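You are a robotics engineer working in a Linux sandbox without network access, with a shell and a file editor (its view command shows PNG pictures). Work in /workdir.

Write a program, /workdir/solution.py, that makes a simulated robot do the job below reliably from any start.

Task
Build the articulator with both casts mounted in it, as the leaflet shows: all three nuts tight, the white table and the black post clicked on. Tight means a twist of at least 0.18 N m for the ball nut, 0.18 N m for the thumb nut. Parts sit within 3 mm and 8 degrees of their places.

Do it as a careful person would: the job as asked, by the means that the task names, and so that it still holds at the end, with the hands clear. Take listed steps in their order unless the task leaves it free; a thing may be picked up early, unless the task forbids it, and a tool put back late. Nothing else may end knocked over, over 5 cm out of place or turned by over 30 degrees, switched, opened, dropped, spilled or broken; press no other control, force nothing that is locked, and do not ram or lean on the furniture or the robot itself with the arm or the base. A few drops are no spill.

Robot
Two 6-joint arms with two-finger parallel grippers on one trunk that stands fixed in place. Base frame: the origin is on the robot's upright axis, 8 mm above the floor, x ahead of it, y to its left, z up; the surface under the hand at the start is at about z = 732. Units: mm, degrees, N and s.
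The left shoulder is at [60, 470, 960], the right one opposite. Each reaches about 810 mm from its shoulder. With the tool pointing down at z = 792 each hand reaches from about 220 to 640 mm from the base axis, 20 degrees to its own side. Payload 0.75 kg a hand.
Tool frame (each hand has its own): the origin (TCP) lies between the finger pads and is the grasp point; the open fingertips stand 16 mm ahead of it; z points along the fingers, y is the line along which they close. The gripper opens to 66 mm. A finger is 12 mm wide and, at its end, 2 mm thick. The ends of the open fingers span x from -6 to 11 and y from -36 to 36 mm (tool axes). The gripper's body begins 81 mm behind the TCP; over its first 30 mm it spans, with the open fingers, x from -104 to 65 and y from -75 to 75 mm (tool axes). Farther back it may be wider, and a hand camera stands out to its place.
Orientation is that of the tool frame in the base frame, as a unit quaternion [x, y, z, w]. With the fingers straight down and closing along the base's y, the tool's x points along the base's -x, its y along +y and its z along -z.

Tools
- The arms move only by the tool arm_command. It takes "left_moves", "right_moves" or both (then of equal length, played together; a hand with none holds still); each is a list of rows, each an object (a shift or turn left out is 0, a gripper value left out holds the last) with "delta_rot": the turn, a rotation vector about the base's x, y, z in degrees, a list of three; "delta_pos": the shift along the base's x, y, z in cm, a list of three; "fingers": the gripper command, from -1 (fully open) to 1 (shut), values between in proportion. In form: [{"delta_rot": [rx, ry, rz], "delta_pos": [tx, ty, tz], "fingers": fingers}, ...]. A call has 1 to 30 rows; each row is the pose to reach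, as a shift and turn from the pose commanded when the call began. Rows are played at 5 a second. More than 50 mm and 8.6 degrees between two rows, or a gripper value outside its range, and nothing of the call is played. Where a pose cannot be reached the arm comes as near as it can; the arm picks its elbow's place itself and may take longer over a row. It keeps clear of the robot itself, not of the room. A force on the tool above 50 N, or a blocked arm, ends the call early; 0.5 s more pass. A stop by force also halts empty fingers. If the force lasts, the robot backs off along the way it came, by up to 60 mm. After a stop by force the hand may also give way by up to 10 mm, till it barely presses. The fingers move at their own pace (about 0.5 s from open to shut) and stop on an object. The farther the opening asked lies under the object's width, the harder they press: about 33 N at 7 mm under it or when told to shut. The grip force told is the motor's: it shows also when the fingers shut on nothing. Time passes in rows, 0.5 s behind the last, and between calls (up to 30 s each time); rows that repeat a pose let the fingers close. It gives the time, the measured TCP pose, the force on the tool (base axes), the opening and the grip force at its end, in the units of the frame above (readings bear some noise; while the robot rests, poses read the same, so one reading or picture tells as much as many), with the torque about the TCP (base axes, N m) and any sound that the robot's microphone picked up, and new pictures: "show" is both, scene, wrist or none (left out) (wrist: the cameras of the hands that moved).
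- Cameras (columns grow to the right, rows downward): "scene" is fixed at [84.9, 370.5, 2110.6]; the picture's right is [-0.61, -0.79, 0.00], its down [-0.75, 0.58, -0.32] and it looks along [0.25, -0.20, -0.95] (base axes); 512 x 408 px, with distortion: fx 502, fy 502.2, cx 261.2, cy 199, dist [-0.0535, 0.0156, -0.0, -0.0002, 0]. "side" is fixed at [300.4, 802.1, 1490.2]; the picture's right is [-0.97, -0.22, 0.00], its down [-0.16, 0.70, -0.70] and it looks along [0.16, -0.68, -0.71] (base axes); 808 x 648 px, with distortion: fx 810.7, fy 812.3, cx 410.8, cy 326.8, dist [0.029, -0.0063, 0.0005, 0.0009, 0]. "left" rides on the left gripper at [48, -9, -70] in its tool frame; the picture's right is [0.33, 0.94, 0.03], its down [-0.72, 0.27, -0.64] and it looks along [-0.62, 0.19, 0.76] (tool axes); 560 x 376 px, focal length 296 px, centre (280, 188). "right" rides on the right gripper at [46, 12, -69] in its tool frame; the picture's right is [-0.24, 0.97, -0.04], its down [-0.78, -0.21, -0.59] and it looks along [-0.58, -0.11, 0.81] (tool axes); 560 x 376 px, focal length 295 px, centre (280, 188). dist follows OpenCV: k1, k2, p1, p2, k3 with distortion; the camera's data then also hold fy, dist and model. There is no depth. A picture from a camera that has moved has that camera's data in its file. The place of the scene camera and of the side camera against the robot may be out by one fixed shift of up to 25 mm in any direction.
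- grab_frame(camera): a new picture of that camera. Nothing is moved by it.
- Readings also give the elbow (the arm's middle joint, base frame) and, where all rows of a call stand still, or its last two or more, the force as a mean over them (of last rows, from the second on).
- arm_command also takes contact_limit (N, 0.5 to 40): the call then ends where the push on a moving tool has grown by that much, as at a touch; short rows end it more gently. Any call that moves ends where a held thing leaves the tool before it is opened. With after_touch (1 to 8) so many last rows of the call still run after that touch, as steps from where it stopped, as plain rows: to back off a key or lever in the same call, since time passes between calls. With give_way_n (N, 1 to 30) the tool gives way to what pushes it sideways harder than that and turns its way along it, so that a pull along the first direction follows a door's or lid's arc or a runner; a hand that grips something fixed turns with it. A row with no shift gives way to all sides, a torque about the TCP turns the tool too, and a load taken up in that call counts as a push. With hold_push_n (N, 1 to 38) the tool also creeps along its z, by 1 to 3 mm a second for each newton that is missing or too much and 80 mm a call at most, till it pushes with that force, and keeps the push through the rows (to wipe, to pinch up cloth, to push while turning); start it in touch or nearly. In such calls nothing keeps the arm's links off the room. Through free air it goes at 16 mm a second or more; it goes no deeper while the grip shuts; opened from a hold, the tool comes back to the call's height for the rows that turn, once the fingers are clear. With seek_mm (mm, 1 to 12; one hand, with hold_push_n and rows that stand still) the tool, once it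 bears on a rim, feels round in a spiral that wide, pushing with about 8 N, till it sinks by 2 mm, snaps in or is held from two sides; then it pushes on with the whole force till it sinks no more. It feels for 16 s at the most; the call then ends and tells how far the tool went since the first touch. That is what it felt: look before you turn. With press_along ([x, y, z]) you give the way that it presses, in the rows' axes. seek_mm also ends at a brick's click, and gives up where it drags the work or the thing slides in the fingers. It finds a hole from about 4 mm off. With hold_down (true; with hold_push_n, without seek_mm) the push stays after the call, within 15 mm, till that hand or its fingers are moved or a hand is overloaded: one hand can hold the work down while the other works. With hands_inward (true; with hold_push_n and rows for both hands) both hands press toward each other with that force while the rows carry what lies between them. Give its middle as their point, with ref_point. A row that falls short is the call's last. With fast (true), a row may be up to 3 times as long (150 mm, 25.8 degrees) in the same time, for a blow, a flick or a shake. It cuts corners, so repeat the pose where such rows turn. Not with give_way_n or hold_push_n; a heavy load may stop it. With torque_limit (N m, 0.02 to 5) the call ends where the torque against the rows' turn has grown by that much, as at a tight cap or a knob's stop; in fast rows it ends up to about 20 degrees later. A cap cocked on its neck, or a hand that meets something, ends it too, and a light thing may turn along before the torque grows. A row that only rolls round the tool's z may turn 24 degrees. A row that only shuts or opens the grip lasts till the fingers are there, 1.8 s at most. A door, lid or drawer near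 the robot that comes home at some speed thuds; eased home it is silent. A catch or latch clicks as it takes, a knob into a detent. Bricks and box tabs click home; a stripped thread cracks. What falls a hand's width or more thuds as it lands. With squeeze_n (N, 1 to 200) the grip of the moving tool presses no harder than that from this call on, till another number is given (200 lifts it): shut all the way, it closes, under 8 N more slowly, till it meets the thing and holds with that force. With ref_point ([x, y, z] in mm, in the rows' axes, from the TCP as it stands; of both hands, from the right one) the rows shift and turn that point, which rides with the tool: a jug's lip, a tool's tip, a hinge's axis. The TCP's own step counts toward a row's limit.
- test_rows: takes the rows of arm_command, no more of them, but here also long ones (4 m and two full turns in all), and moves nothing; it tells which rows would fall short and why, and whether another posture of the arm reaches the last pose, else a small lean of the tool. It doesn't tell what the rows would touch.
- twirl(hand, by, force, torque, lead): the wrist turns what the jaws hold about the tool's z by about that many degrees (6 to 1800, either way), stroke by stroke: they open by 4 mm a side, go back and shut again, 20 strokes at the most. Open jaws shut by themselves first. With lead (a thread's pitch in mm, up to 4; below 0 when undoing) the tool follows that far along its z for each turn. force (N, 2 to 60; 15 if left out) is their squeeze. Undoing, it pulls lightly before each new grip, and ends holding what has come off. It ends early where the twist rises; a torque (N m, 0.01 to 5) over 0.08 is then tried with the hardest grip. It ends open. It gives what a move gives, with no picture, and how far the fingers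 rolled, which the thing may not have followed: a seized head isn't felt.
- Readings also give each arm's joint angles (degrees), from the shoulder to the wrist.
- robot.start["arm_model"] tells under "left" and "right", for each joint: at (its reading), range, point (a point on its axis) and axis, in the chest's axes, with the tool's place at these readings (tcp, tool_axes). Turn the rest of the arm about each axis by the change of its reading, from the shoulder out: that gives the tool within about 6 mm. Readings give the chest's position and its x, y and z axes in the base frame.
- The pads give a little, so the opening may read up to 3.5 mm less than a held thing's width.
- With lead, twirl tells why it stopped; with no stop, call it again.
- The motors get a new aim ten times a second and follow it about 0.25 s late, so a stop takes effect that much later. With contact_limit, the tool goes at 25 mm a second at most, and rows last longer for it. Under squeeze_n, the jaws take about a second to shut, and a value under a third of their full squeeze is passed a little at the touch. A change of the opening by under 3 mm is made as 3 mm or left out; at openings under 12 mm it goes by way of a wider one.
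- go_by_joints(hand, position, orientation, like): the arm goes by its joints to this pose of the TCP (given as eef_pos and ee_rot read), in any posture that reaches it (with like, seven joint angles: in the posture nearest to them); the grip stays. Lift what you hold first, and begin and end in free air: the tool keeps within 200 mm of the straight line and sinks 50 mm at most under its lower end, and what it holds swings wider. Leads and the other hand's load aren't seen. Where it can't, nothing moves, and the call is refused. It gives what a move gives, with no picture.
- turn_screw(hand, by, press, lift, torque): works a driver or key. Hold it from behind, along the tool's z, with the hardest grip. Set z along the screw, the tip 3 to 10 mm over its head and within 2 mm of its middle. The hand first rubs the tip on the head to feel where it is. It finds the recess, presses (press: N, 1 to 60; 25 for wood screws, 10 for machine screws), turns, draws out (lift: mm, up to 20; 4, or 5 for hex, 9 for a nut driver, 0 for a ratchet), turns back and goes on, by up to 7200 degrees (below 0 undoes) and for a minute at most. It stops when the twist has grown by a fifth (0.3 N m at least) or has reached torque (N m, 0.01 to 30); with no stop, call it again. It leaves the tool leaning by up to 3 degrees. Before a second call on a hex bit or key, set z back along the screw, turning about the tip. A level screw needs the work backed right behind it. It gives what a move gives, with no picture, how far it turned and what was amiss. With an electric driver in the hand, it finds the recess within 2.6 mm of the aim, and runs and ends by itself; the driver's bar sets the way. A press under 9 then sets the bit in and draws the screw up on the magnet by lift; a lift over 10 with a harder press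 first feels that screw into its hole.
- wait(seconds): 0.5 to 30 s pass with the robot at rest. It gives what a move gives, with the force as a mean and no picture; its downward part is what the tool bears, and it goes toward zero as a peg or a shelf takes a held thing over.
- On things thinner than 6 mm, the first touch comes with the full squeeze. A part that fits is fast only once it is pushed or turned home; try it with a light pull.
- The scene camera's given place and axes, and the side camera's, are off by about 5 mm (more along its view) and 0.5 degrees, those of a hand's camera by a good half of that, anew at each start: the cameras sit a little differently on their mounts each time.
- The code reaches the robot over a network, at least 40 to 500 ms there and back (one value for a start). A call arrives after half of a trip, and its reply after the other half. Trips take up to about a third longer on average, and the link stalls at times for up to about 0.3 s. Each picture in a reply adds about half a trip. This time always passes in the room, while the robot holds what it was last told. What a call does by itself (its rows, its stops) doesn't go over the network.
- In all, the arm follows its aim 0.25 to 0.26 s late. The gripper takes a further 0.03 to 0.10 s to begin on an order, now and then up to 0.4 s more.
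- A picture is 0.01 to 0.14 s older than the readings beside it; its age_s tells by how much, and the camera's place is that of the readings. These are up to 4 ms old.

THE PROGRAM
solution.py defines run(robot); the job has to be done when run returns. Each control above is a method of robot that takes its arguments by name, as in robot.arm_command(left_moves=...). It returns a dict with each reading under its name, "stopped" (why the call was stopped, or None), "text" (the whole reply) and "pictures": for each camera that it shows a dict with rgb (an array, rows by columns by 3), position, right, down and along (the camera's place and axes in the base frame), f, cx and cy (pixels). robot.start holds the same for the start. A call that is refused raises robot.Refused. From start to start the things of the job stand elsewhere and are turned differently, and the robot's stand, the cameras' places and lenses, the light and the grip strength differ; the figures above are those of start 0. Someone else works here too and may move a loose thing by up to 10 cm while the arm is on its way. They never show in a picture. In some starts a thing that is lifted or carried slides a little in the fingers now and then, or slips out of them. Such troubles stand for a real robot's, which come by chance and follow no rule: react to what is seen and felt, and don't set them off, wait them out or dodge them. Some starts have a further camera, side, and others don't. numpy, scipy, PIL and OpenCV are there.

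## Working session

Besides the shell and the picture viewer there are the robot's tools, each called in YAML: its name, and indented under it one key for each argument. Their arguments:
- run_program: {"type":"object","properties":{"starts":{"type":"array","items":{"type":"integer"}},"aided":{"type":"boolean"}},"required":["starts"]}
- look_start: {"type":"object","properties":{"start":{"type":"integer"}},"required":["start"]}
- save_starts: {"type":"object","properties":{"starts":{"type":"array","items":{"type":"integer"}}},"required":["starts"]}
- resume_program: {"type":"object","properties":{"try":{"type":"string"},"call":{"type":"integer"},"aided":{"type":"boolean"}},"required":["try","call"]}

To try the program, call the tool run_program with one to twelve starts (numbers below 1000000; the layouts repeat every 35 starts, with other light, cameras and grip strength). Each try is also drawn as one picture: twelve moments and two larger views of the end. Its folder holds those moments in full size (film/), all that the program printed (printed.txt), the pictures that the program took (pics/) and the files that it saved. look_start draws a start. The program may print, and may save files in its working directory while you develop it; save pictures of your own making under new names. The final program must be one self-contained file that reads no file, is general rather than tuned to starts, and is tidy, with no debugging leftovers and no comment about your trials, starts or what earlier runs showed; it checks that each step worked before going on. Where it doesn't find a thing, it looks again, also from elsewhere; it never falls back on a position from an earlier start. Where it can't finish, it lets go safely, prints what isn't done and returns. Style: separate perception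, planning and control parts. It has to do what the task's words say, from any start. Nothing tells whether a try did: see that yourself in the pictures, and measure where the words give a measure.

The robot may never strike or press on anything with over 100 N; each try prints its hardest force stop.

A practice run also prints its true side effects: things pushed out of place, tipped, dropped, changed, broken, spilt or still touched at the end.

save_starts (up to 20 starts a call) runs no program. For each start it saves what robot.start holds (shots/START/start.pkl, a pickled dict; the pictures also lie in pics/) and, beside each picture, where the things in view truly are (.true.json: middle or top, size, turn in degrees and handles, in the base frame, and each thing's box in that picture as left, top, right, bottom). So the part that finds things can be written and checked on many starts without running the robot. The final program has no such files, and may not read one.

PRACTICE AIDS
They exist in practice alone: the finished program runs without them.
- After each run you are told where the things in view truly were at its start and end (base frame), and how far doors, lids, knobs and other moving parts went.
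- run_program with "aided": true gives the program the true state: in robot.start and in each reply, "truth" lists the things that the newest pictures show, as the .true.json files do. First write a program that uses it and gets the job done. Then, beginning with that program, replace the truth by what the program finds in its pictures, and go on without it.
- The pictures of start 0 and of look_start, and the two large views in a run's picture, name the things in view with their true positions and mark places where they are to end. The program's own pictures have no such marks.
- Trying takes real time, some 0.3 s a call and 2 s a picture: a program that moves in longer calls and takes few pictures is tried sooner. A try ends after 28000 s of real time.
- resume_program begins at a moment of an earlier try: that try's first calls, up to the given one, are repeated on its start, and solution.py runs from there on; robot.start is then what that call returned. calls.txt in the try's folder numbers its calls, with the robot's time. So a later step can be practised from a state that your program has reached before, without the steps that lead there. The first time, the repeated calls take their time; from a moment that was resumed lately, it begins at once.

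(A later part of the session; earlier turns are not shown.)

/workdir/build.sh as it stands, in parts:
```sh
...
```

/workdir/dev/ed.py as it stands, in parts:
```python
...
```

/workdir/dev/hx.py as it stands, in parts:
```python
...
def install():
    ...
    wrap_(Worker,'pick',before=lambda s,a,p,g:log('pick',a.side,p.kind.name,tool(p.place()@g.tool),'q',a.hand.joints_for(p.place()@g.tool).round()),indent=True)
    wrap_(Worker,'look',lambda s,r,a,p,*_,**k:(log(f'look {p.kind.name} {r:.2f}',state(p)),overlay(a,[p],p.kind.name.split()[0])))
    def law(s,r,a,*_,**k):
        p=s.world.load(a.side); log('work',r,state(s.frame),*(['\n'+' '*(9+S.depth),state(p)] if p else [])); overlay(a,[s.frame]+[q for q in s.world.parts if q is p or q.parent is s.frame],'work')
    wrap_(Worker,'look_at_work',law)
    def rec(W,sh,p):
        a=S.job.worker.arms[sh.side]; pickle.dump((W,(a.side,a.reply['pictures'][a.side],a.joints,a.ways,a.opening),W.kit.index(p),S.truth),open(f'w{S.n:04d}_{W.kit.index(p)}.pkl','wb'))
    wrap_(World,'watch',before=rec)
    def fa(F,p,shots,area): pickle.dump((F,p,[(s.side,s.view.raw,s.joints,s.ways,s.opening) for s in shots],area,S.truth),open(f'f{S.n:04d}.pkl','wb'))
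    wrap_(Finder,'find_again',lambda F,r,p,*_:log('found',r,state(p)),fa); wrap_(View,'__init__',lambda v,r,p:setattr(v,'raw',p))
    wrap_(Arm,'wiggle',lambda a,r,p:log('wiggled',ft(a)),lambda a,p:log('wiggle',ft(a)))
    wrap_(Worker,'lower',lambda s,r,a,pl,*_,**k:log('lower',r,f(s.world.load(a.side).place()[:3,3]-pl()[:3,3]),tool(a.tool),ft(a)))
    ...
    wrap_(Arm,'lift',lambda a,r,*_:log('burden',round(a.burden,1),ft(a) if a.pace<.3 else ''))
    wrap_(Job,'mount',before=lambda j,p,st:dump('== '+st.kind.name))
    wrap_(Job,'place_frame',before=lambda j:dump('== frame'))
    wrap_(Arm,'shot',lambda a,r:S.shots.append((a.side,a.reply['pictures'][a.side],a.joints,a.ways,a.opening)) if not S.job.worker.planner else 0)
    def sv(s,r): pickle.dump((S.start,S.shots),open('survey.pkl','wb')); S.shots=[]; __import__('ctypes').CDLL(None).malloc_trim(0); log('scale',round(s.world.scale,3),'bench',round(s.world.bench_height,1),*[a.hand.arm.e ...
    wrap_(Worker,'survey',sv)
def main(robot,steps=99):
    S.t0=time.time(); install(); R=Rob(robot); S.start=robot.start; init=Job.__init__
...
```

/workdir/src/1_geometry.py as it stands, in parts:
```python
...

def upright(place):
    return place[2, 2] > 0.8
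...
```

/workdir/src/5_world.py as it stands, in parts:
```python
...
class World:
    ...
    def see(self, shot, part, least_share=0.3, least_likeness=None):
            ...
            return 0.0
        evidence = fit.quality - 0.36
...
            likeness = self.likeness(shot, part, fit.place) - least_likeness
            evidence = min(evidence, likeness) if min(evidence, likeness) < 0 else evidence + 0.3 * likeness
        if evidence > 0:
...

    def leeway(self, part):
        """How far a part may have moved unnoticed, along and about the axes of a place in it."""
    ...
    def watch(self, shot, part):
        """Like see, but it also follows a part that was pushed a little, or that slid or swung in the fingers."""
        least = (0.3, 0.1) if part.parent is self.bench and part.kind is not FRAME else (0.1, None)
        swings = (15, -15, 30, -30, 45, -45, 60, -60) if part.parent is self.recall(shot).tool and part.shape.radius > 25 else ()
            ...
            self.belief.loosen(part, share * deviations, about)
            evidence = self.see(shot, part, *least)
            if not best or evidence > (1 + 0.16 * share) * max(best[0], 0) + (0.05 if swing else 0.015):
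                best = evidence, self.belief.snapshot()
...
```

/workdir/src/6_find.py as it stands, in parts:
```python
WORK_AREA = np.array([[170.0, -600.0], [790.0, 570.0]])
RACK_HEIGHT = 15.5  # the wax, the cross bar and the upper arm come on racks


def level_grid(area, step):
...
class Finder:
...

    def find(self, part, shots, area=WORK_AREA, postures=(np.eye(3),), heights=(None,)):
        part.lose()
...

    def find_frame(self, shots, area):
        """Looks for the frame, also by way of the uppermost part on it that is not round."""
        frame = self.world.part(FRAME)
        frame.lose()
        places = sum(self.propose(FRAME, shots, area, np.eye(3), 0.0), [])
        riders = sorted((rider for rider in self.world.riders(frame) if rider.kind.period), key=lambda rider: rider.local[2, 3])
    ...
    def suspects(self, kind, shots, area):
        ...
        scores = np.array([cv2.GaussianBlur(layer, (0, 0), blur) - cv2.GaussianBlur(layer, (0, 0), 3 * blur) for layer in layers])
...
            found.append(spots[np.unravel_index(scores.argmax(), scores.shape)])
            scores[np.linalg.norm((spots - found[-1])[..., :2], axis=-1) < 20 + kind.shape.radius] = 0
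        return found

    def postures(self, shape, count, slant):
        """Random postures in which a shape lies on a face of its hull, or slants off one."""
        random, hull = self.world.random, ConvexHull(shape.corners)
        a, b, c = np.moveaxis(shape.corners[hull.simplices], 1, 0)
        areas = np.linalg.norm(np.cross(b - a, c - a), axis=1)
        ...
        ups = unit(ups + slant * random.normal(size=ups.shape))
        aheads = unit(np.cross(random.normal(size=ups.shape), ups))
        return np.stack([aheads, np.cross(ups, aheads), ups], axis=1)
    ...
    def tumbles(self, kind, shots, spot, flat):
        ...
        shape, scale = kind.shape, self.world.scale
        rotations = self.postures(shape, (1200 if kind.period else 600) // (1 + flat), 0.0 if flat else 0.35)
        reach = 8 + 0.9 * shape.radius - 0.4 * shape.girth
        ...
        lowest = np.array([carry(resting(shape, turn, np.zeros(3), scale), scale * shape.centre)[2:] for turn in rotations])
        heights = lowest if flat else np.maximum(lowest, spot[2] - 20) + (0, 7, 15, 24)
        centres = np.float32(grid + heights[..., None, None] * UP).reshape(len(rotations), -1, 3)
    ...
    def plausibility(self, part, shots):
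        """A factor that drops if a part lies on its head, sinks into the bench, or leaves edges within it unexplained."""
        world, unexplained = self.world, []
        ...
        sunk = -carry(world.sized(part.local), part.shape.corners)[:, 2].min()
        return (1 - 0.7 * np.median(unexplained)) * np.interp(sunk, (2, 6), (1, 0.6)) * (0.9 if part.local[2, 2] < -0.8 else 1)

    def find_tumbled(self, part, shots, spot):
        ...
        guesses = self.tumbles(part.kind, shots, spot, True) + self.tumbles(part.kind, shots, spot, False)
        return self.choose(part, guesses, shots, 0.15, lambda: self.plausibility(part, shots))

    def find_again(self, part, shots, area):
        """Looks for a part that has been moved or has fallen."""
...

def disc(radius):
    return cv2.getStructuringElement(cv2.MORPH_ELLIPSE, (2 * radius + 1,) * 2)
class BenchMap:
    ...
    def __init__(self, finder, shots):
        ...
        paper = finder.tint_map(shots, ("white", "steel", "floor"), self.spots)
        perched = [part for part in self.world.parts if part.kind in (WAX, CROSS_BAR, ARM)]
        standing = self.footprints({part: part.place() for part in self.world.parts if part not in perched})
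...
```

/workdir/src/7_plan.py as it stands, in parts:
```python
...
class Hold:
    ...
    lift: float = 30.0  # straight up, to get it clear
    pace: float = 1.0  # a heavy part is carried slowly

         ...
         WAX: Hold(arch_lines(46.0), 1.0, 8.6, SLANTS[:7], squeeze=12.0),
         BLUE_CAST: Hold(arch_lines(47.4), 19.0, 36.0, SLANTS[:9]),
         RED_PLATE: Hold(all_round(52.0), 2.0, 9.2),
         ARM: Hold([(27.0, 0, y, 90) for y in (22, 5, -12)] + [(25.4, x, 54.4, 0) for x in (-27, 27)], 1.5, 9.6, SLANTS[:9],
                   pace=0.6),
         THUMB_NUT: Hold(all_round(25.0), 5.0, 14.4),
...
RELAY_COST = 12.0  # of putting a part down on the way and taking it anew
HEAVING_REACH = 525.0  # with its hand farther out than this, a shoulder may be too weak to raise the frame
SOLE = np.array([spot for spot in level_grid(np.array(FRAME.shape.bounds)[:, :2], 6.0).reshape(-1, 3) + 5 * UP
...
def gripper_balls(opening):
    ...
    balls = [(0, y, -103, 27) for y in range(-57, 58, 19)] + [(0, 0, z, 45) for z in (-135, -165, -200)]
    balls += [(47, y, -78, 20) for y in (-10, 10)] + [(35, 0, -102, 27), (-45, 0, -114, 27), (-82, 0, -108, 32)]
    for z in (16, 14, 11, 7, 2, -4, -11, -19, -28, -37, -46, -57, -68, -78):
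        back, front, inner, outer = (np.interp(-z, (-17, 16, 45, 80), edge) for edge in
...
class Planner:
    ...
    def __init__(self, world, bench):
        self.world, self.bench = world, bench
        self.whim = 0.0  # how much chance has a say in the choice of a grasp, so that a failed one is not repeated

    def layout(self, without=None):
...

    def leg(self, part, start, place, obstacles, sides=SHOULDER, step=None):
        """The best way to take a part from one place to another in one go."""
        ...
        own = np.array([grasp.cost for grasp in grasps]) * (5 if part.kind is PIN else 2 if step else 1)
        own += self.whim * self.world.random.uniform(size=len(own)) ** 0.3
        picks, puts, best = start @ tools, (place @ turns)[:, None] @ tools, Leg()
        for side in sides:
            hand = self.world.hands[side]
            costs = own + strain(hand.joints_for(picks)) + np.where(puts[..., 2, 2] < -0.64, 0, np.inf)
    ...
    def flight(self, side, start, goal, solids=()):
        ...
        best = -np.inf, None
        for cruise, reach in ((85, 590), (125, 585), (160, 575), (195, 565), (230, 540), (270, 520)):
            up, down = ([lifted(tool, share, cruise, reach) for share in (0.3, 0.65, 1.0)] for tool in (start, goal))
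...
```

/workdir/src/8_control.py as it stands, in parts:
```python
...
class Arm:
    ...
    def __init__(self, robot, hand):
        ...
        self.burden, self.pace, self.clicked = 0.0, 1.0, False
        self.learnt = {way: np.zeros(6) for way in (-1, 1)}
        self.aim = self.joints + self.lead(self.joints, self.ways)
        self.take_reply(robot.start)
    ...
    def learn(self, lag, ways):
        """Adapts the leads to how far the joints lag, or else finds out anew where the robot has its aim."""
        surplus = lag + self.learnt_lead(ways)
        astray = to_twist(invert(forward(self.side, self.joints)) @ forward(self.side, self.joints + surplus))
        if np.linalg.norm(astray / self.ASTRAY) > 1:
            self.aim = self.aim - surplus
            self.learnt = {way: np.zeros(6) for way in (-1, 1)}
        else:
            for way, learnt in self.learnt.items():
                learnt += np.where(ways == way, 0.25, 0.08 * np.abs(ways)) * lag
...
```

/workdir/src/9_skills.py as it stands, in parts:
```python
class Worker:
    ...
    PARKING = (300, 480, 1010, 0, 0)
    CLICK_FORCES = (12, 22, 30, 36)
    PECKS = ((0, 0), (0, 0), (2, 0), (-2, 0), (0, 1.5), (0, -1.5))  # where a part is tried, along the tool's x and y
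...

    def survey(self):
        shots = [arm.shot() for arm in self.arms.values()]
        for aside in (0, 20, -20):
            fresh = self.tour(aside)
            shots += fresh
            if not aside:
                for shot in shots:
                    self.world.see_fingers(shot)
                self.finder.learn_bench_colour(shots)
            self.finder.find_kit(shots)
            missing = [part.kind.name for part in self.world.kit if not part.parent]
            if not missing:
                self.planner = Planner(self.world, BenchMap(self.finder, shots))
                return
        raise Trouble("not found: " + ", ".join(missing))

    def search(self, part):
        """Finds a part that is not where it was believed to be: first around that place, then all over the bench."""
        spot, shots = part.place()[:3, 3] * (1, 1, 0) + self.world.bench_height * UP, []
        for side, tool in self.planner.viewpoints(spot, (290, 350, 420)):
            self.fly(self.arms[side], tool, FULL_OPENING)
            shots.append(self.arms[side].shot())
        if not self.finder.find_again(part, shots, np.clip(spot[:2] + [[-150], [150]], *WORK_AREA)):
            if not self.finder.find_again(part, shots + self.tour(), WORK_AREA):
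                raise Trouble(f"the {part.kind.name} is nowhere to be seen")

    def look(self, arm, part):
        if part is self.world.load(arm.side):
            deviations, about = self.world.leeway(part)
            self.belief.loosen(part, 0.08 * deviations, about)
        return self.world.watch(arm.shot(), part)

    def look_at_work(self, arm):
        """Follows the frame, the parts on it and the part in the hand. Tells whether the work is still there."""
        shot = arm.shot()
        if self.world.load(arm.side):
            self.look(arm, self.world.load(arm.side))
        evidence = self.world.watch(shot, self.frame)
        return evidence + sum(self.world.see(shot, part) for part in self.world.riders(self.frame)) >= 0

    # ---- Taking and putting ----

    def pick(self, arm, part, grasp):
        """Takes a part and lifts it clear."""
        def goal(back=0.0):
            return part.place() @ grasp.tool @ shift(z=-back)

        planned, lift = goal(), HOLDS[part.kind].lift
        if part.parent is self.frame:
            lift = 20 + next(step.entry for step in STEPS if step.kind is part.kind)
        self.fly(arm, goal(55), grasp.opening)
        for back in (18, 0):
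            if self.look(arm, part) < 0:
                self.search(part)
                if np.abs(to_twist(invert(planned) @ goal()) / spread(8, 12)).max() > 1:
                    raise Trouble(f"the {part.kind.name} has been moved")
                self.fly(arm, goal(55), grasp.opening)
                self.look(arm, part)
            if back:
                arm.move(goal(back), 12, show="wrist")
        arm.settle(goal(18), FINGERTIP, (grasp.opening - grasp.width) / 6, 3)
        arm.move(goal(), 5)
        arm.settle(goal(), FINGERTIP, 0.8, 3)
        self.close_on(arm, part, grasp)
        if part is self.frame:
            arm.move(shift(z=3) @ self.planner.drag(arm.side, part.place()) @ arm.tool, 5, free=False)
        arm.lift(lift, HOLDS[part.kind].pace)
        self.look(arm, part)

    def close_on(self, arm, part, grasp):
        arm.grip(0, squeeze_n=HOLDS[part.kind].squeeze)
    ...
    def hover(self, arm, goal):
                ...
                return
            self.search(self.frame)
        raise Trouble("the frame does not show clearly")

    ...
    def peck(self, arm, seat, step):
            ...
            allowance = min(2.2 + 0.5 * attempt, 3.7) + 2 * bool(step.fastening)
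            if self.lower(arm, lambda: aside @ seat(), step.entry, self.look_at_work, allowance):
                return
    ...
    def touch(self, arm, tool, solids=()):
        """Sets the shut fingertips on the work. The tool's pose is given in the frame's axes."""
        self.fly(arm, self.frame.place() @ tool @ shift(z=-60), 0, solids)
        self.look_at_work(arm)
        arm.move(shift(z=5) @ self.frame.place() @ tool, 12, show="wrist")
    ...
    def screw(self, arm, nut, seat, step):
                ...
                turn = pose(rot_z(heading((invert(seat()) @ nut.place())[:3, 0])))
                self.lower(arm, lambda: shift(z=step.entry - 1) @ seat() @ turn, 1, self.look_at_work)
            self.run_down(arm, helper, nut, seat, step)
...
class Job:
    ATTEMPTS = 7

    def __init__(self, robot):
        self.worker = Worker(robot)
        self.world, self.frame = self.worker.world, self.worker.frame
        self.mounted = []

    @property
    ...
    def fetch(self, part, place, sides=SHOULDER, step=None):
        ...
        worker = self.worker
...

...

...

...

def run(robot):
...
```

```bash
cd /workdir/dev && export OPENBLAS_NUM_THREADS=1 && python - <<'E'
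from ed import *
# ---- world
sub('5_world.py',("""        evidence = fit.quality - 0.36
        if least_likeness is not None and not (part.kind is PIN and upright(part.place())):
            likeness = self.likeness(shot, part, fit.place) - least_likeness
""","""        mirrors_bench = part.kind in (COLUMN, PIN) and not upright(part.place())
        evidence = fit.quality - (0.24 if mirrors_bench else 0.36)
        if least_likeness is not None and (part.kind is not PIN or mirrors_bench):
            likeness = self.likeness(shot, part, fit.place) - least_likeness / (1 + mirrors_bench)
"""),
("""    def leeway(self, part):""","""    def prominence(self, shot, part):
        hand = self.recall(shot)
        place = invert(hand.camera.place()) @ part.place()
        return Contour(shot.view, part.shape, place, self.scale, self.screens(hand, part)).weights.sum()

    def leeway(self, part):"""),
("""        \"\"\"Like see, but it also follows a part that was pushed a little, or that slid or swung in the fingers.\"\"\"
""","""        \"\"\"Like see, for a part with all that is on it. It follows one that was pushed a little, or slid or swung in the fingers.\"\"\"
        members = sorted([part, *self.riders(part)], key=lambda member: -self.prominence(shot, member))[:7]
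"""),
("""            evidence = self.see(shot, part, *least)
""","""            evidence = sum(self.see(shot, member, *least * (member is part)) for member in members)
"""))
# ---- finder
sub('6_find.py',("""    def postures(self, shape, count, slant):
        \"\"\"Random postures in which a shape lies on a face of its hull, or slants off one.\"\"\"
        random, hull = self.world.random, ConvexHull(shape.corners)
        a, b, c = np.moveaxis(shape.corners[hull.simplices], 1, 0)""","""    def postures(self, kind, count, slant):
        \"\"\"Random postures in which a part lies on a face of its hull, or slants off one.\"\"\"
        random, hull = self.world.random, ConvexHull(kind.shape.corners)
        a, b, c = np.moveaxis(hull.points[hull.simplices], 1, 0)"""),
("""        aheads = unit(np.cross(random""","""        if kind in (COLUMN, CROSS_BAR, WAX):  # alike at top and bottom
            ups[:, 2] = np.abs(ups[:, 2])
        aheads = unit(np.cross(random"""),("self.postures(shape,","self.postures(kind,"),
("(0.9 if part.local[2, 2] < -0.8 else 1)","(1 if part.local[2, 2] > 0.98 else 0.92)"),("if a part lies on its head,","if a part is not upright,"),
("""        scores, found = scores * (1 - spots[..., 2] / 400), []
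        while len(found) < 3 and scores.max() > 0.04:
            found.append(spots[np.unravel_index(scores.argmax(), scores.shape)])
            scores[np.linalg.norm((spots - found[-1])[..., :2], axis=-1) < 20 + kind.shape.radius] = 0
        return found
""","""        scores, found = scores * (1 - spots[..., 2] / 400), []
        while len(found) < 3 and scores.max() > 0.04:
            found.append(spots[np.unravel_index(scores.argmax(), scores.shape)])
            scores[np.linalg.norm((spots - found[-1])[..., :2], axis=-1) < 20 + kind.shape.radius] = 0
        if kind in (COLUMN, PIN):  # while they stand, only their tops show well
            found[1:1] = [carry(group[0], kind.shape.centre) for group in self.propose(kind, shots, area, np.eye(3), None)[:2]]
        return found
"""))
between('6_find.py','    def find(self','    def find_frame(','''    def find(self, part, shots):
        """Looks all over the bench for a part that lies as the kit is laid out."""
        kind, batches = part.kind, [shots] if self.world.parts else [[shot] for shot in shots]
        places = [place for batch in batches
                  for group in self.propose(kind, batch, WORK_AREA, rot_y(90 * (kind is POST)),
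                                            RACK_HEIGHT if kind in RACKED else None)[:4 if batch is shots else 1]
                  for place in group]
        self.choose(part, product(places, [RACKED.get(kind, (0, 0))]), shots)

    def find_pin(self, shots):
        """Looks for the pin at both ends of its stand, which also settles which way round that stands."""
        pin, stand = self.world.part(PIN), self.world.part(STAND)
        holder, turned = shift(*stand.shape.solids[1].centre[:2], 8.4), stand.local @ pose(rot_z(180))
        self.choose(pin, product([stand.local @ holder, turned @ holder], [(1.0, 1.0)]), shots, -1.0)
        if pin.known and np.linalg.norm((pin.local - turned @ holder)[:3, 3]) < 30:
            self.world.belief.restart(stand, self.world.bench, turned, spread(1.0, 1.0))

    def find_kit(self, shots):
        for part in self.world.kit:
            if not part.known and part.kind is not PIN:
                self.find(part, shots)
            elif not part.known and self.world.part(STAND).known:
                self.find_pin(shots)

''')
between('6_find.py','    def find_again(','def disc(','\n')
sub('6_find.py',("RACK_HEIGHT = 15.5  # the wax, the cross bar and the upper arm come on racks\n","RACK_HEIGHT = 15.5\nRACKED = {WAX: (2.0, 0.5), CROSS_BAR: (2.0, 0.5), ARM: (3.0, 3.0)}  # with the doubt of their height and tilt on a rack\n"),
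("if part.kind in (WAX, CROSS_BAR, ARM)]","if part.kind in RACKED]"),("        frame.lose()\n",""))
# ---- planner
sub('7_plan.py',("Hold(arch_lines(47.4), 19.0, 36.0,","Hold(arch_lines(47.4), 14.0, 25.0,"),
("(-45, 0, -114, 27), (-82, 0, -108, 32)]","(-82, 0, -108, 32)]\n    balls += [(-42, y, -108, 28) for y in (-16, 16)]"),
("""        self.whim = 0.0  # how much chance has a say in the choice of a grasp, so that a failed one is not repeated
""","""        self.setbacks = []  # the tool poses at which the present step has gone wrong
"""),
("""        own += self.whim * self.world.random.uniform(size=len(own)) ** 0.3
        picks, puts, best = start @ tools, (place @ turns)[:, None] @ tools, Leg()
""","""        picks, puts, best = start @ tools, (place @ turns)[:, None] @ tools, Leg()
        own = own + self.wariness(picks) + self.wariness(puts)
"""),
("""    def leg(self, part,""","""    def wariness(self, tools):
        \"\"\"A cost on tool poses like those at which the step has gone wrong, so that it is tried in another way.\"\"\"
        return sum(5 * np.exp(-np.sum((tools - other)[..., :3, :3] ** 2, axis=(-2, -1)) / 0.3
                              - np.sum((tools - other)[..., :2, 3] ** 2, axis=-1) / 30 ** 2) for other in self.setbacks)

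    def leg(self, part,"""),
("for cruise, reach in ((85, 590), (125, 585), (160, 575), (195, 565), (230, 540), (270, 520)):",
 "for cruise, reach in CRUISES[0 if load else 1:]:"),
("HEAVING_REACH =","CRUISES = ((40, 595), (85, 590), (125, 585), (160, 575), (195, 565), (230, 540), (270, 520))  # height, farthest reach\nHEAVING_REACH ="),
("    pace: float = 1.0  # a heavy part is carried slowly","    pace: float = 0.6  # the share of an empty hand's pace at which it is carried"),
("""1.5, 9.6, SLANTS[:9],
                   pace=0.6),""","""1.5, 9.6, SLANTS[:9]),"""))
# ---- control
sub('8_control.py',("""        if np.linalg.norm(astray / self.ASTRAY) > 1:
            self.aim = self.aim - surplus
            self.learnt = {way: np.zeros(6) for way in (-1, 1)}
        else:
""","""        mended, self.mended = self.mended, np.zeros(6)
        if np.linalg.norm(astray / self.ASTRAY) > 1:
            self.learnt = {way: np.zeros(6) for way in (-1, 1)}
            if np.linalg.norm(surplus - mended) < 0.6 * np.linalg.norm(mended):
                self.aim = self.aim + mended
                raise Trouble(f"something is in the way of the {self.side} hand")
            self.aim, self.mended = self.aim - surplus, surplus
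        else:
"""),("""        self.learnt = {way: np.zeros(6) for way in (-1, 1)}
        self.aim = self.joints""","""        self.learnt, self.mended = {way: np.zeros(6) for way in (-1, 1)}, np.zeros(6)
        self.aim = self.joints"""),
("or else finds out anew where the robot has its aim.\"\"\"","or else mends its record of the robot's aim.\n\n        If they lag as much again after that, the hand is blocked.\"\"\""))
# ---- worker
between('9_skills.py','    def survey(self):','    def look(self','''    def survey(self):
        """Calibrates the hands, finds the parts and maps the bench. A part or two may be left for a closer search."""
        shots = [arm.shot() for arm in self.arms.values()]
        for aside in (0, 20, -20):
            shots += self.tour(aside)
            if not aside:
                for shot in shots:
                    self.world.see_fingers(shot)
                self.finder.learn_bench_colour(shots)
            self.finder.find_kit(shots)
            missing = [part.kind for part in self.world.kit if not part.known]
            if len(missing) < 3 and not {FRAME, STAND} & set(missing):
                self.finder.bench = BenchMap(self.finder, shots)
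                self.planner = Planner(self.world, self.finder.bench)
                return
        raise Trouble("not found: " + ", ".join(kind.name for kind in missing))

    def glances(self, spot, distances):
        """Shots of a spot (bench axes) from three sides."""
        shots = []
        for side, tool in self.planner.viewpoints(spot + self.world.bench_height * UP, distances):
            self.fly(self.arms[side], tool, FULL_OPENING)
            shots.append(self.arms[side].shot())
        return shots

    def inspect(self, part, spot):
        """Looks closely for a part at a spot. Tells whether it is there."""
        shots = self.glances(spot, self.NEAR)
        part.lose()
        return bool(shots) and self.finder.find_tumbled(part, shots, spot) > 0

    def hunt(self, part, shots, area):
        """Follows up what the shots show of a lost part in an area. Tells whether it is found."""
        if part is self.frame:
            return self.finder.find_frame(shots, area) > 0
        return any(self.inspect(part, spot) for spot in self.finder.suspects(part.kind, shots, area))

    def search(self, part):
        """Finds a part anew: first around where it was last, then all over the bench."""
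        part.lose()
        spot = part.place()[:3, 3] * (1, 1, 0)
        shots = self.glances(spot, self.FAR) if spot[0] > WORK_AREA[0, 0] else []
        if shots and self.hunt(part, shots, np.clip(spot[:2] + [[-170], [170]], *WORK_AREA)):
            return
        if not self.hunt(part, shots + self.tour(self.world.random.uniform(-15, 15)), WORK_AREA):
            raise Trouble(f"the {part.kind.name} is nowhere to be seen")

    def take_stock(self):
        """Searches for what the survey has missed, and looks closely at which way round the post lies."""
        for part in self.world.kit:
            if part.known and part.kind is POST:
                self.inspect(part, carry(part.local, part.shape.centre))
            if not part.known:
                self.search(part)

''')
between('9_skills.py','        shot = arm.shot()\n        if self.world.load','    # ---- Taking and putting','''        if self.world.load(arm.side):
            self.look(arm, self.world.load(arm.side))
        return self.look(arm, self.frame) >= 0

''')
between('9_skills.py','    def pick(self','    def close_on','''    def pick(self, arm, part, grasp):
        """Takes a part and lifts it clear."""
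        def goal(back=0.0):
            return part.place() @ grasp.tool @ shift(z=-back)

        def approach():
            self.fly(arm, goal(55), grasp.opening)
            if self.look(arm, part) < 0 and not found_anew:
                return False
            arm.move(goal(18), 12, show="wrist")
            return self.look(arm, part) >= 0 or found_anew

        planned, found_anew = goal(), False
        while not approach():
            self.search(part)
            if np.abs(to_twist(invert(planned) @ goal()) / spread(8, 12)).max() > 1:
                raise Trouble(f"the {part.kind.name} has been moved")
            found_anew = True
        arm.settle(goal(18), FINGERTIP, (grasp.opening - grasp.width) / 6, 3)
        arm.move(goal(), 5)
        arm.settle(goal(), FINGERTIP, 0.8, 3)
        self.close_on(arm, part, grasp)
        if part is self.frame:
            arm.move(shift(z=3) @ self.planner.drag(arm.side, part.place()) @ arm.tool, 5, free=False)
        arm.lift(max(HOLDS[part.kind].lift, self.planner.way_out(part) + 8), HOLDS[part.kind].pace)
        self.look(arm, part)

''')
sub('9_skills.py',("""    CLICK_FORCES =""","""    NEAR, FAR = (190, 230, 280), (290, 350, 420)  # distances to look from
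    CLICK_FORCES ="""),
("""            self.search(self.frame)
        raise Trouble("the frame does not show clearly")""","""            before = self.frame.place()
            self.search(self.frame)
            if np.linalg.norm((self.frame.place() - before)[:3, 3]) > 15:
                raise Trouble("the frame has been moved")
        raise Trouble("the frame does not show clearly")"""))
E
grep -n "class Job" ../src/9_skills.py
```

```text
402:class Job:
```

```bash
cd /workdir/dev && export OPENBLAS_NUM_THREADS=1 && python - <<'E'
from ed import *
sub('9_skills.py',("""    # ---- Taking and putting ----
""","""    def follow_work(self, arm):
        if not self.look_at_work(arm):
            raise Trouble("the frame is out of sight")

    # ---- Taking and putting ----
"""),("step.entry, self.look_at_work, allowance)","step.entry, self.follow_work, allowance)"),("@ turn, 1, self.look_at_work)","@ turn, 1, self.follow_work)"),
("""0, solids)
        self.look_at_work(arm)""","""0, solids)
        self.follow_work(arm)"""),
("""    ATTEMPTS = 7

""","""    ATTEMPTS, PATIENCE = 7, 30  # the most setbacks in one step and in all

"""),("        self.mounted = []\n","        self.mounted, self.site, self.attempt, self.setbacks = [], np.eye(4), 0, 0\n"),
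("""        if not part.parent:
            worker.search(part)
        for _ in range(4):""","""        for _ in range(4):"""),
("""        if not self.frame.known:
            worker.search(self.frame)
        started = bool(step.fastening) and part.parent is self.frame and np.linalg.norm(self.misfit(part, step)[:2]) < 3
""","""        started = self.started(part, step)
"""),
("np.abs(to_twist(invert(planned) @ goal()) / spread(8, 12)).max() > 1","not close(planned, goal(), 8, 12)"),
("np.linalg.norm((self.frame.place() - before)[:3, 3]) > 15","not close(before, self.frame.place(), 15, 10)"))
sub('1_geometry.py',("def upright(place):","""def close(first, second, distance, angle):
    return np.abs(to_twist(invert(first) @ second) / spread(distance, angle)).max() < 1


def upright(place):"""))
between('9_skills.py','    def place_frame(self','    def mount(self','''    def place_frame(self):
        """Moves the frame, unless the hands can build on it where it stands."""
        for _ in range(3):
            if close(self.site, self.frame.place(), 12, 8):
                return
            site = self.worker.planner.site(STEPS)
            self.site = self.frame.place() if site is None else site
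            if site is not None:
                self.worker.put_down(self.worker.arms[self.fetch(self.frame, site).side], site)

    def started(self, part, step):
        """Whether a part is on its thread or its stud already."""
        return bool(step.fastening) and part.parent is self.frame and np.linalg.norm(self.misfit(part, step)[:2]) < 3

''')
between('9_skills.py','    def check(self','def run(robot)','''    def sits_right(self, part, step, arm=None):
        """Whether a part is seen on its seat, from where an arm is or else from elsewhere. None if it does not show."""
        worker, before, evidence = self.worker, self.world.belief.snapshot(), 0.0
        views = worker.planner.viewpoints(part.place()[:3, 3], worker.NEAR)[:2]
        for side, tool in [(arm.side, None), *views] if arm else views:
            self.world.belief.restore(before)
            if tool is not None:
                worker.fly(worker.arms[side], tool, FULL_OPENING)
            if not worker.look_at_work(worker.arms[side]):
                worker.search(self.frame)
                before = self.world.belief.snapshot()
            evidence, misfit = worker.look(worker.arms[side], part), self.misfit(part, step)
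            distance = np.linalg.norm(misfit[:2] if step.fastening == "click" else misfit[:3])
            if part.clicked_on or evidence > 0 and distance < 2.8 and np.linalg.norm(misfit[3:]) < 6.5:
                return True
        if evidence < 0:
            part.lose()
        return False if evidence else None

    def check(self, arm, part, step):
        if not self.sits_right(part, step, arm):
            raise Trouble(f"the {part.kind.name} does not sit right")

    def last_step_undone(self):
        last = STEPS[len(self.mounted) - 1]
        return bool(self.mounted) and not last.fastening and self.sits_right(self.mounted[-1], last) is False

    def advance(self):
        """Does the next step of the leaflet. After a setback, it first makes sure of where things are."""
        if not self.frame.known:
            self.worker.search(self.frame)
        if not self.mounted:
            self.place_frame()
        step = self.steps_left[0]
        loose = [part for part in self.world.kit if part.kind is step.kind and part not in self.mounted]
        part = min(loose, key=lambda part: np.linalg.norm((part.place() - self.seat(step))[:3, 3]))
        threaded = step.fastening == "screw" and self.started(part, step)
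        if not part.known or self.attempt in (2, 4) and not threaded and not part.clicked_on:
            self.worker.search(part)
        if self.attempt and part.parent is not self.frame and self.last_step_undone():
            self.mounted.pop()
        else:
            self.mount(part, step)
            self.mounted.append(part)

    def persist(self, action):
        """Tries an action till it comes off, and brings the hands to order after each failure."""
        failures = []
        for self.attempt in range(self.ATTEMPTS):
            try:
                if self.worker.planner:
                    self.worker.planner.setbacks = failures
                if self.attempt:
                    self.worker.recover()
                return action()
            except Trouble as trouble:
                print(f"Setback: {trouble}.")
                failures += [arm.tool for arm in self.worker.arms.values()]
                self.setbacks += 1
        raise Trouble("too many setbacks in one step")

    def build(self):
        if not self.worker.planner:
            self.persist(self.worker.survey)
            self.persist(self.worker.take_stock)
        while self.steps_left:
            if self.setbacks > self.PATIENCE:
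                raise Trouble("too many setbacks")
            self.persist(self.advance)


''')
sub('/workdir/dev/hx.py',
("""    def fa(F,p,shots,area): pickle.dump((F,p,[(s.side,s.view.raw,s.joints,s.ways,s.opening) for s in shots],area,S.truth),open(f'f{S.n:04d}.pkl','wb'))
    wrap_(Finder,'find_again',lambda F,r,p,*_:log('found',r,state(p)),fa);""","""    def fa(F,p,shots,area): pickle.dump((F,p,[(s.side,s.view.raw,s.joints,s.ways,s.opening) for s in shots],area,S.truth),open(f'f{S.n:04d}.pkl','wb'))
    wrap_(Finder,'suspects',lambda F,r,*_:log('suspects',*map(f,r)),fa); wrap_(Finder,'find_frame',lambda F,r,*_:log('found',r,state(S.job.frame)),lambda F,s,a:fa(F,None,s,a))
    wrap_(Finder,'find_tumbled',lambda F,r,p,*_:log('found',round(r,2),state(p)),fa);"""),
("""    wrap_(Job,'mount',before=lambda j,p,st:dump('== '+st.kind.name))
    wrap_(Job,'place_frame',before=lambda j:dump('== frame'))
""","""    wrap_(Job,'advance',before=lambda j:dump('== '+j.steps_left[0].kind.name))
"""),
("(log(f'look {p.kind.name} {r:.2f}',state(p)),overlay(a,[p],p.kind.name.split()[0])))","(log(f'look {p.kind.name} {r:.2f}',state(p)),overlay(a,[p]+s.world.riders(p)+[q for q in [s.world.load(a.side)] if q and p is s.frame],p.kind.name.split()[0])))"),
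("    wrap_(Worker,'look_at_work',law)\n",""),
("def main(robot,steps=99):","""def inject(chance,seed,kinds=None):
    \"\"\"opens the fingers part way through a flight with a load\"\"\"
    rng=np.random.default_rng(seed); fly=Worker.fly; done=set()
    def g(w,a,goal,*r,**k):
        p=w.world.load(a.side)
        if p and p not in done and p is not w.frame and (kinds is None or p.kind in kinds):
            done.add(p)
            if rng.uniform()<chance:
                w.park(a.partner); path=w.planner.flight(a.side,a.tool,goal); aims=[q+a.lead(q,np.zeros(6)) for q in path]
                rows=[x for pr in zip([a.aim,*aims],aims) for x in a.rows_between(*pr,a.pace)]; n=min(len(rows),int(rng.integers(3,11))); rows=(rows+rows[-1:]*2)[:n+2]; o=forward(a.side,a.aim)
                mv=[dict(delta_pos=((t[:3,3]-o[:3,3])/10).tolist(),delta_rot=np.degrees(to_twist(pose(t[:3,:3]@o[:3,:3].T))[3:]).tolist(),**({'fingers':-1} if i>=n-1 else {})) for i,t in enumerate(forward(a.side,q) for q in rows)]
                rp=a.robot.arm_command(**{a.side+'_moves':mv}); a.take_reply(rp); a.aim=a.slack_aim() if rp['stopped'] else rows[-1]; a.grip(0)
                log('INJECTED',p.kind.name,f(p.place()[:3,3])); raise Trouble('injected drop of '+p.kind.name)
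        return fly(w,a,goal,*r,**k)
    Worker.fly=g
def main(robot,steps=99):"""))
E
cd .. && ./build.sh && cat dev/tp.py dev/mock.py | cut -c1-250; cd dev; time python tf.py 7 101 75
```

```text
from tf import *
def desc(leg,p):
    T=p.place()@leg.grasp.tool; tl=np.degrees(np.arcsin(T[2,1])); ln=np.degrees(np.arctan2(-T[2,0],-T[2,2]))
    return f"{leg.side[0]}{ln:.0f}"+(f"t{tl:.0f}" if abs(tl)>1 else '')+(f"({leg.cost:.0f})" if leg.cost>6 else '')
for i in map(int,sys.argv[1:]):
    W,B=fake(i); P=Planner(W,B); F=W.part(FRAME); t=time.time(); site=P.site(STEPS); t1=time.time()-t; o=[]; im=mapim(W,B)
    def bring(p,seat,sides=SHOULDER,step=None):
        s=[]
        for k in range(4):
            leg,c=P.next_leg(p,seat,sides,step)
            if not leg.side: s.append('FAIL'); break
            s.append(desc(leg,p)+(f'd{np.linalg.norm(P.drag(leg.side,p.place())[:3,3]):.0f}' if p is F else '')); p.local=invert(W.bench.place())@leg.place@leg.twin
            if leg.place is seat: break
        p.local=invert(W.bench.place())@seat; o.append(p.kind.name.split()[-1][:3].replace('cas',p.kind.name[:3]).replace('pla',p.kind.name[:3])+':'+'>'.join(s).replace('-0','0'))
    if site is not None: bring(F,site)
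    for st in STEPS:
        p=next(p for p in W.parts if p.kind is st.kind and p.parent is W.bench)
        bring(p,P.seat(st,F.place()),P.screwing_sides(st,F.place(),P.layout()) if st.fastening=='screw' else SHOULDER,st); W.belief.hand_over(p,F)
    print(i,f'{t1:.0f}s {time.time()-t-t1:.0f}s',F.place()[:2,3].round(),round(heading(F.place()[:3,0])),*o,flush=True); np.save(f'/tmp/im{i}',im)
# kinematic stand-in for crash checks
import sys,os
from tf import *
import hx
from common import start
class Mock:
    class Refused(Exception): pass
    def __init__(s,i):
        s.start=start(i); s.q={h:joint_reading(s.start,h) for h in SHOULDER}; s.C={h:shift(z=9)@forward(h,s.q[h]) for h in SHOULDER}; s.w={h:66. for h in SHOULDER}; s.n=s.rows=s.k=0; s.warn=set()
    def reply(s,hs=()):
        o=dict(s.start); o['text']=''; o['stopped']=None; o['pictures']={h:dict(s.start['pictures'][h],rgb=s.start['pictures'][h]['rgb']*0) for h in hs}; s.n+=1
        for h in SHOULDER:
            a=hx.S.job.worker.arms[h]; aim=inverse(h,s.C[h]); q=s.q[h]
            for _ in range(4): q=np.clip(s.q[h],aim-a.lead(q,np.ones(6)),aim-a.lead(q,-np.ones(6)))
            s.q[h]=q; T=forward(h,q)
            o[h+'_eef_pos']=T[:3,3]; o[h+'_ee_rot']=Rotation.from_matrix(T[:3,:3]).as_quat(); o[h+'_gripper_width']=s.w[h]; o[h+'_torque']=[0,0,.4]
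            o[h+'_joint angles']=np.insert(q*((-1,1,1,-1,1,-1) if h=='left' else 1),2,0)
        return o
    def arm_command(s,show='none',**kw):
        hs=[h for h in SHOULDER if h+'_moves' in kw]
        for h in SHOULDER: s.C[h]=forward(h,hx.S.job.worker.arms[h].aim)
        for h in hs:
            M=[dict()]+kw[h+'_moves']; k=3 if kw.get('fast') else 1; assert len(M)<=31; C=s.C[h]
            for a,r in zip(M,M[1:]):
                Rr=[Rotation.from_rotvec(r.get('delta_rot',[0,0,0]),degrees=True) for r in (a,r)]
                assert np.degrees((Rr[0].inv()*Rr[1]).magnitude())<8.6*k and np.linalg.norm(np.subtract(a.get('delta_pos',0),r.get('delta_pos',0)))<5*k
                s.C[h]=pose(Rr[1].as_matrix()@C[:3,:3],C[:3,3]+10*np.array(r['delta_pos'])); q=inverse(h,s.C[h])
                if (q[1]>71.5 or q[2]<17 or q[4]>127 or abs(q[5])>176 or abs(q[3])>130 or q[4]<12) and s.n//8 not in s.warn: s.warn.add(s.n//8); print('LIMIT',s.n,h,q.round())
            if 'fingers' in r: s.w[h]=max(33*(1-r['fingers']),getattr(s,'held',0))
        o=s.reply(hs if show!='none' else ())
        if 'torque_limit' in kw:
            s.k+=1
            if s.k%3==0: o['stopped']='torque'
        return o
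if __name__=='__main__':
    os.makedirs('/tmp/mock',exist_ok=True); os.chdir('/tmp/mock'); os.system('rm -f /tmp/mock/*'); i=int(sys.argv[1]); m=Mock(i); W,B=fake(i)
    sol.World=lambda st:W
    def survey(s): sol.World=World; s.tour(); s.planner=Planner(W,B)
    Worker.survey=survey; World.see=lambda *a,**k:0.2; hx.overlay=lambda *a:0
    co=Worker.close_on
    def close(s,a,p,g): m.held=g.width-1; co(s,a,p,g); m.held=0
    Worker.close_on=close
    def check(j,a,p,st): p.local=j.worker.planner.seat(st,np.eye(4)); ck(j,a,p,st)
    ck=Job.check; Job.check=check
    Worker.push_home=lambda s,a,p,f:setattr(a,"clicked",True)
    hx.main(m); print('ok',m.n,m.rows); os.system('grep -A14 CRASH log.txt')
7 62 1.031 ['[-4.3  4.3 -0.1]', 'cross bar [-0.9  2.4  2.3] 1 1'] [0 0 0 0 0 0 0 0 0 0 0 0 0 0 0 0 0]
101 94 0.965 ['[ 5.  -1.4  0.4]', 'MISSING column'] [0 0 0 0 0 0 0 0 0 0 0 0 0 0 0 0 0]
75 66 1.015 ['[-1.9 -0.8 -2.1]'] [0 0 0 0 0 0 0 0 0 0 0 0 0 0 0 0 0]
real	3m42.605s
user	3m46.884s
sys	0m3.921s
```

```bash
cd /workdir/dev && export OPENBLAS_NUM_THREADS=1 && sed -i 's/    Worker.survey=survey;/    Worker.take_stock=lambda s:0; Worker.survey=survey;/' mock.py && (python - <<'E'
from tf import *
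W,F,shots=det(101); F.bench=BenchMap(F,shots); t=time.time()
print(F.suspects(COLUMN,shots,WORK_AREA),time.time()-t,[t['centre'] for t in common.truth(31) if t['name']=='column'])
E
python mock.py 5) & (python tp.py $(seq 0 2 34) | awk '{o=$1; for(i=5;i<=NF;i++) if($i ~ /FAIL|\(|blu/) o=o" "$i; print o}'); wait
```

```text
[array([ 707., -210.,   14.]), array([215. , 312. ,  41.2]), array([347. , 333. ,  32.8]), array([209., 300.,  36.]), array([ 677., -312.,    6.])] 1.4815568923950195 [[211.0, 314.0, 782.0], [404.0, 117.0, 773.0]]
The articulator is built.
ok 329 0
python3.13: can't open file '/workdir/tp.py': [Errno 2] No such file or directory
```

```bash
cd /workdir/dev && export OPENBLAS_NUM_THREADS=1 && python - <<'E'
from ed import *
sub('6_find.py',("heights = lowest if flat else","heights = lowest + self.support(spot) if flat else"),
("""        return self.choose(part, guesses, shots, 0.15,""","""        for group in self.propose(part.kind, shots, spot[:2] + [[-45], [45]], np.eye(3), None)[:2 * (part.kind in (COLUMN, PIN))]:
            guesses.append((group[0], (2.0, 0.7)))
        return self.choose(part, guesses, shots, 0.15,"""))
E
cd .. && ./build.sh && cd dev; for k in 0 1; do python tp.py $(seq $k 2 34) > /tmp/tp$k.txt & done; wait; cat /tmp/tp[01].txt | sort -n | awk '{o=$1; for(i=5;i<=NF;i++) if($i ~ /FAIL|\((1[0-9]|[2-9][0-9])/) o=o" "$i; print o}'
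```

```text
0
1 bar:l23t17(18)
2
3
4 yel:l23t13(11) pos:r46t10(13)>l0
5 pos:l46t13(22)>r0
6 blu:r31t-12(14)
7 pos:l50t12(20)>r0
8
9 pos:r50t12(14)>r0
10
11 pos:r50t-9(44)>r0
12
13 blu:r-8t-14(12)
14
15 blu:r46t-10(16)>r-8
16
17 tab:l15(14)
18
19 bar:l38t8(13)
20
21 bar:l41t19(36)>r0
22
23
24
25 bar:r38t-8(14) pos:r45(12)>r0
26
27 yel:r-23t13(14) nut:r0(11)
28
29
30
31 nut:r49(46)>r0
32 nut:l49(23)>l0 nut:r49(58)>r0 pos:l46t-13(16)>l0
33
34
```

```bash
cd /workdir && cat > solution.py <<'E'
import sys; sys.path.insert(0,'/workdir/dev')
import hx
def run(robot):
    hx.Job.ATTEMPTS=5
    hx.inject(0.3,int(abs(sum(robot.start['left_eef_pos']))*10))
    hx.main(robot)
E
```

```text
(no output)
```

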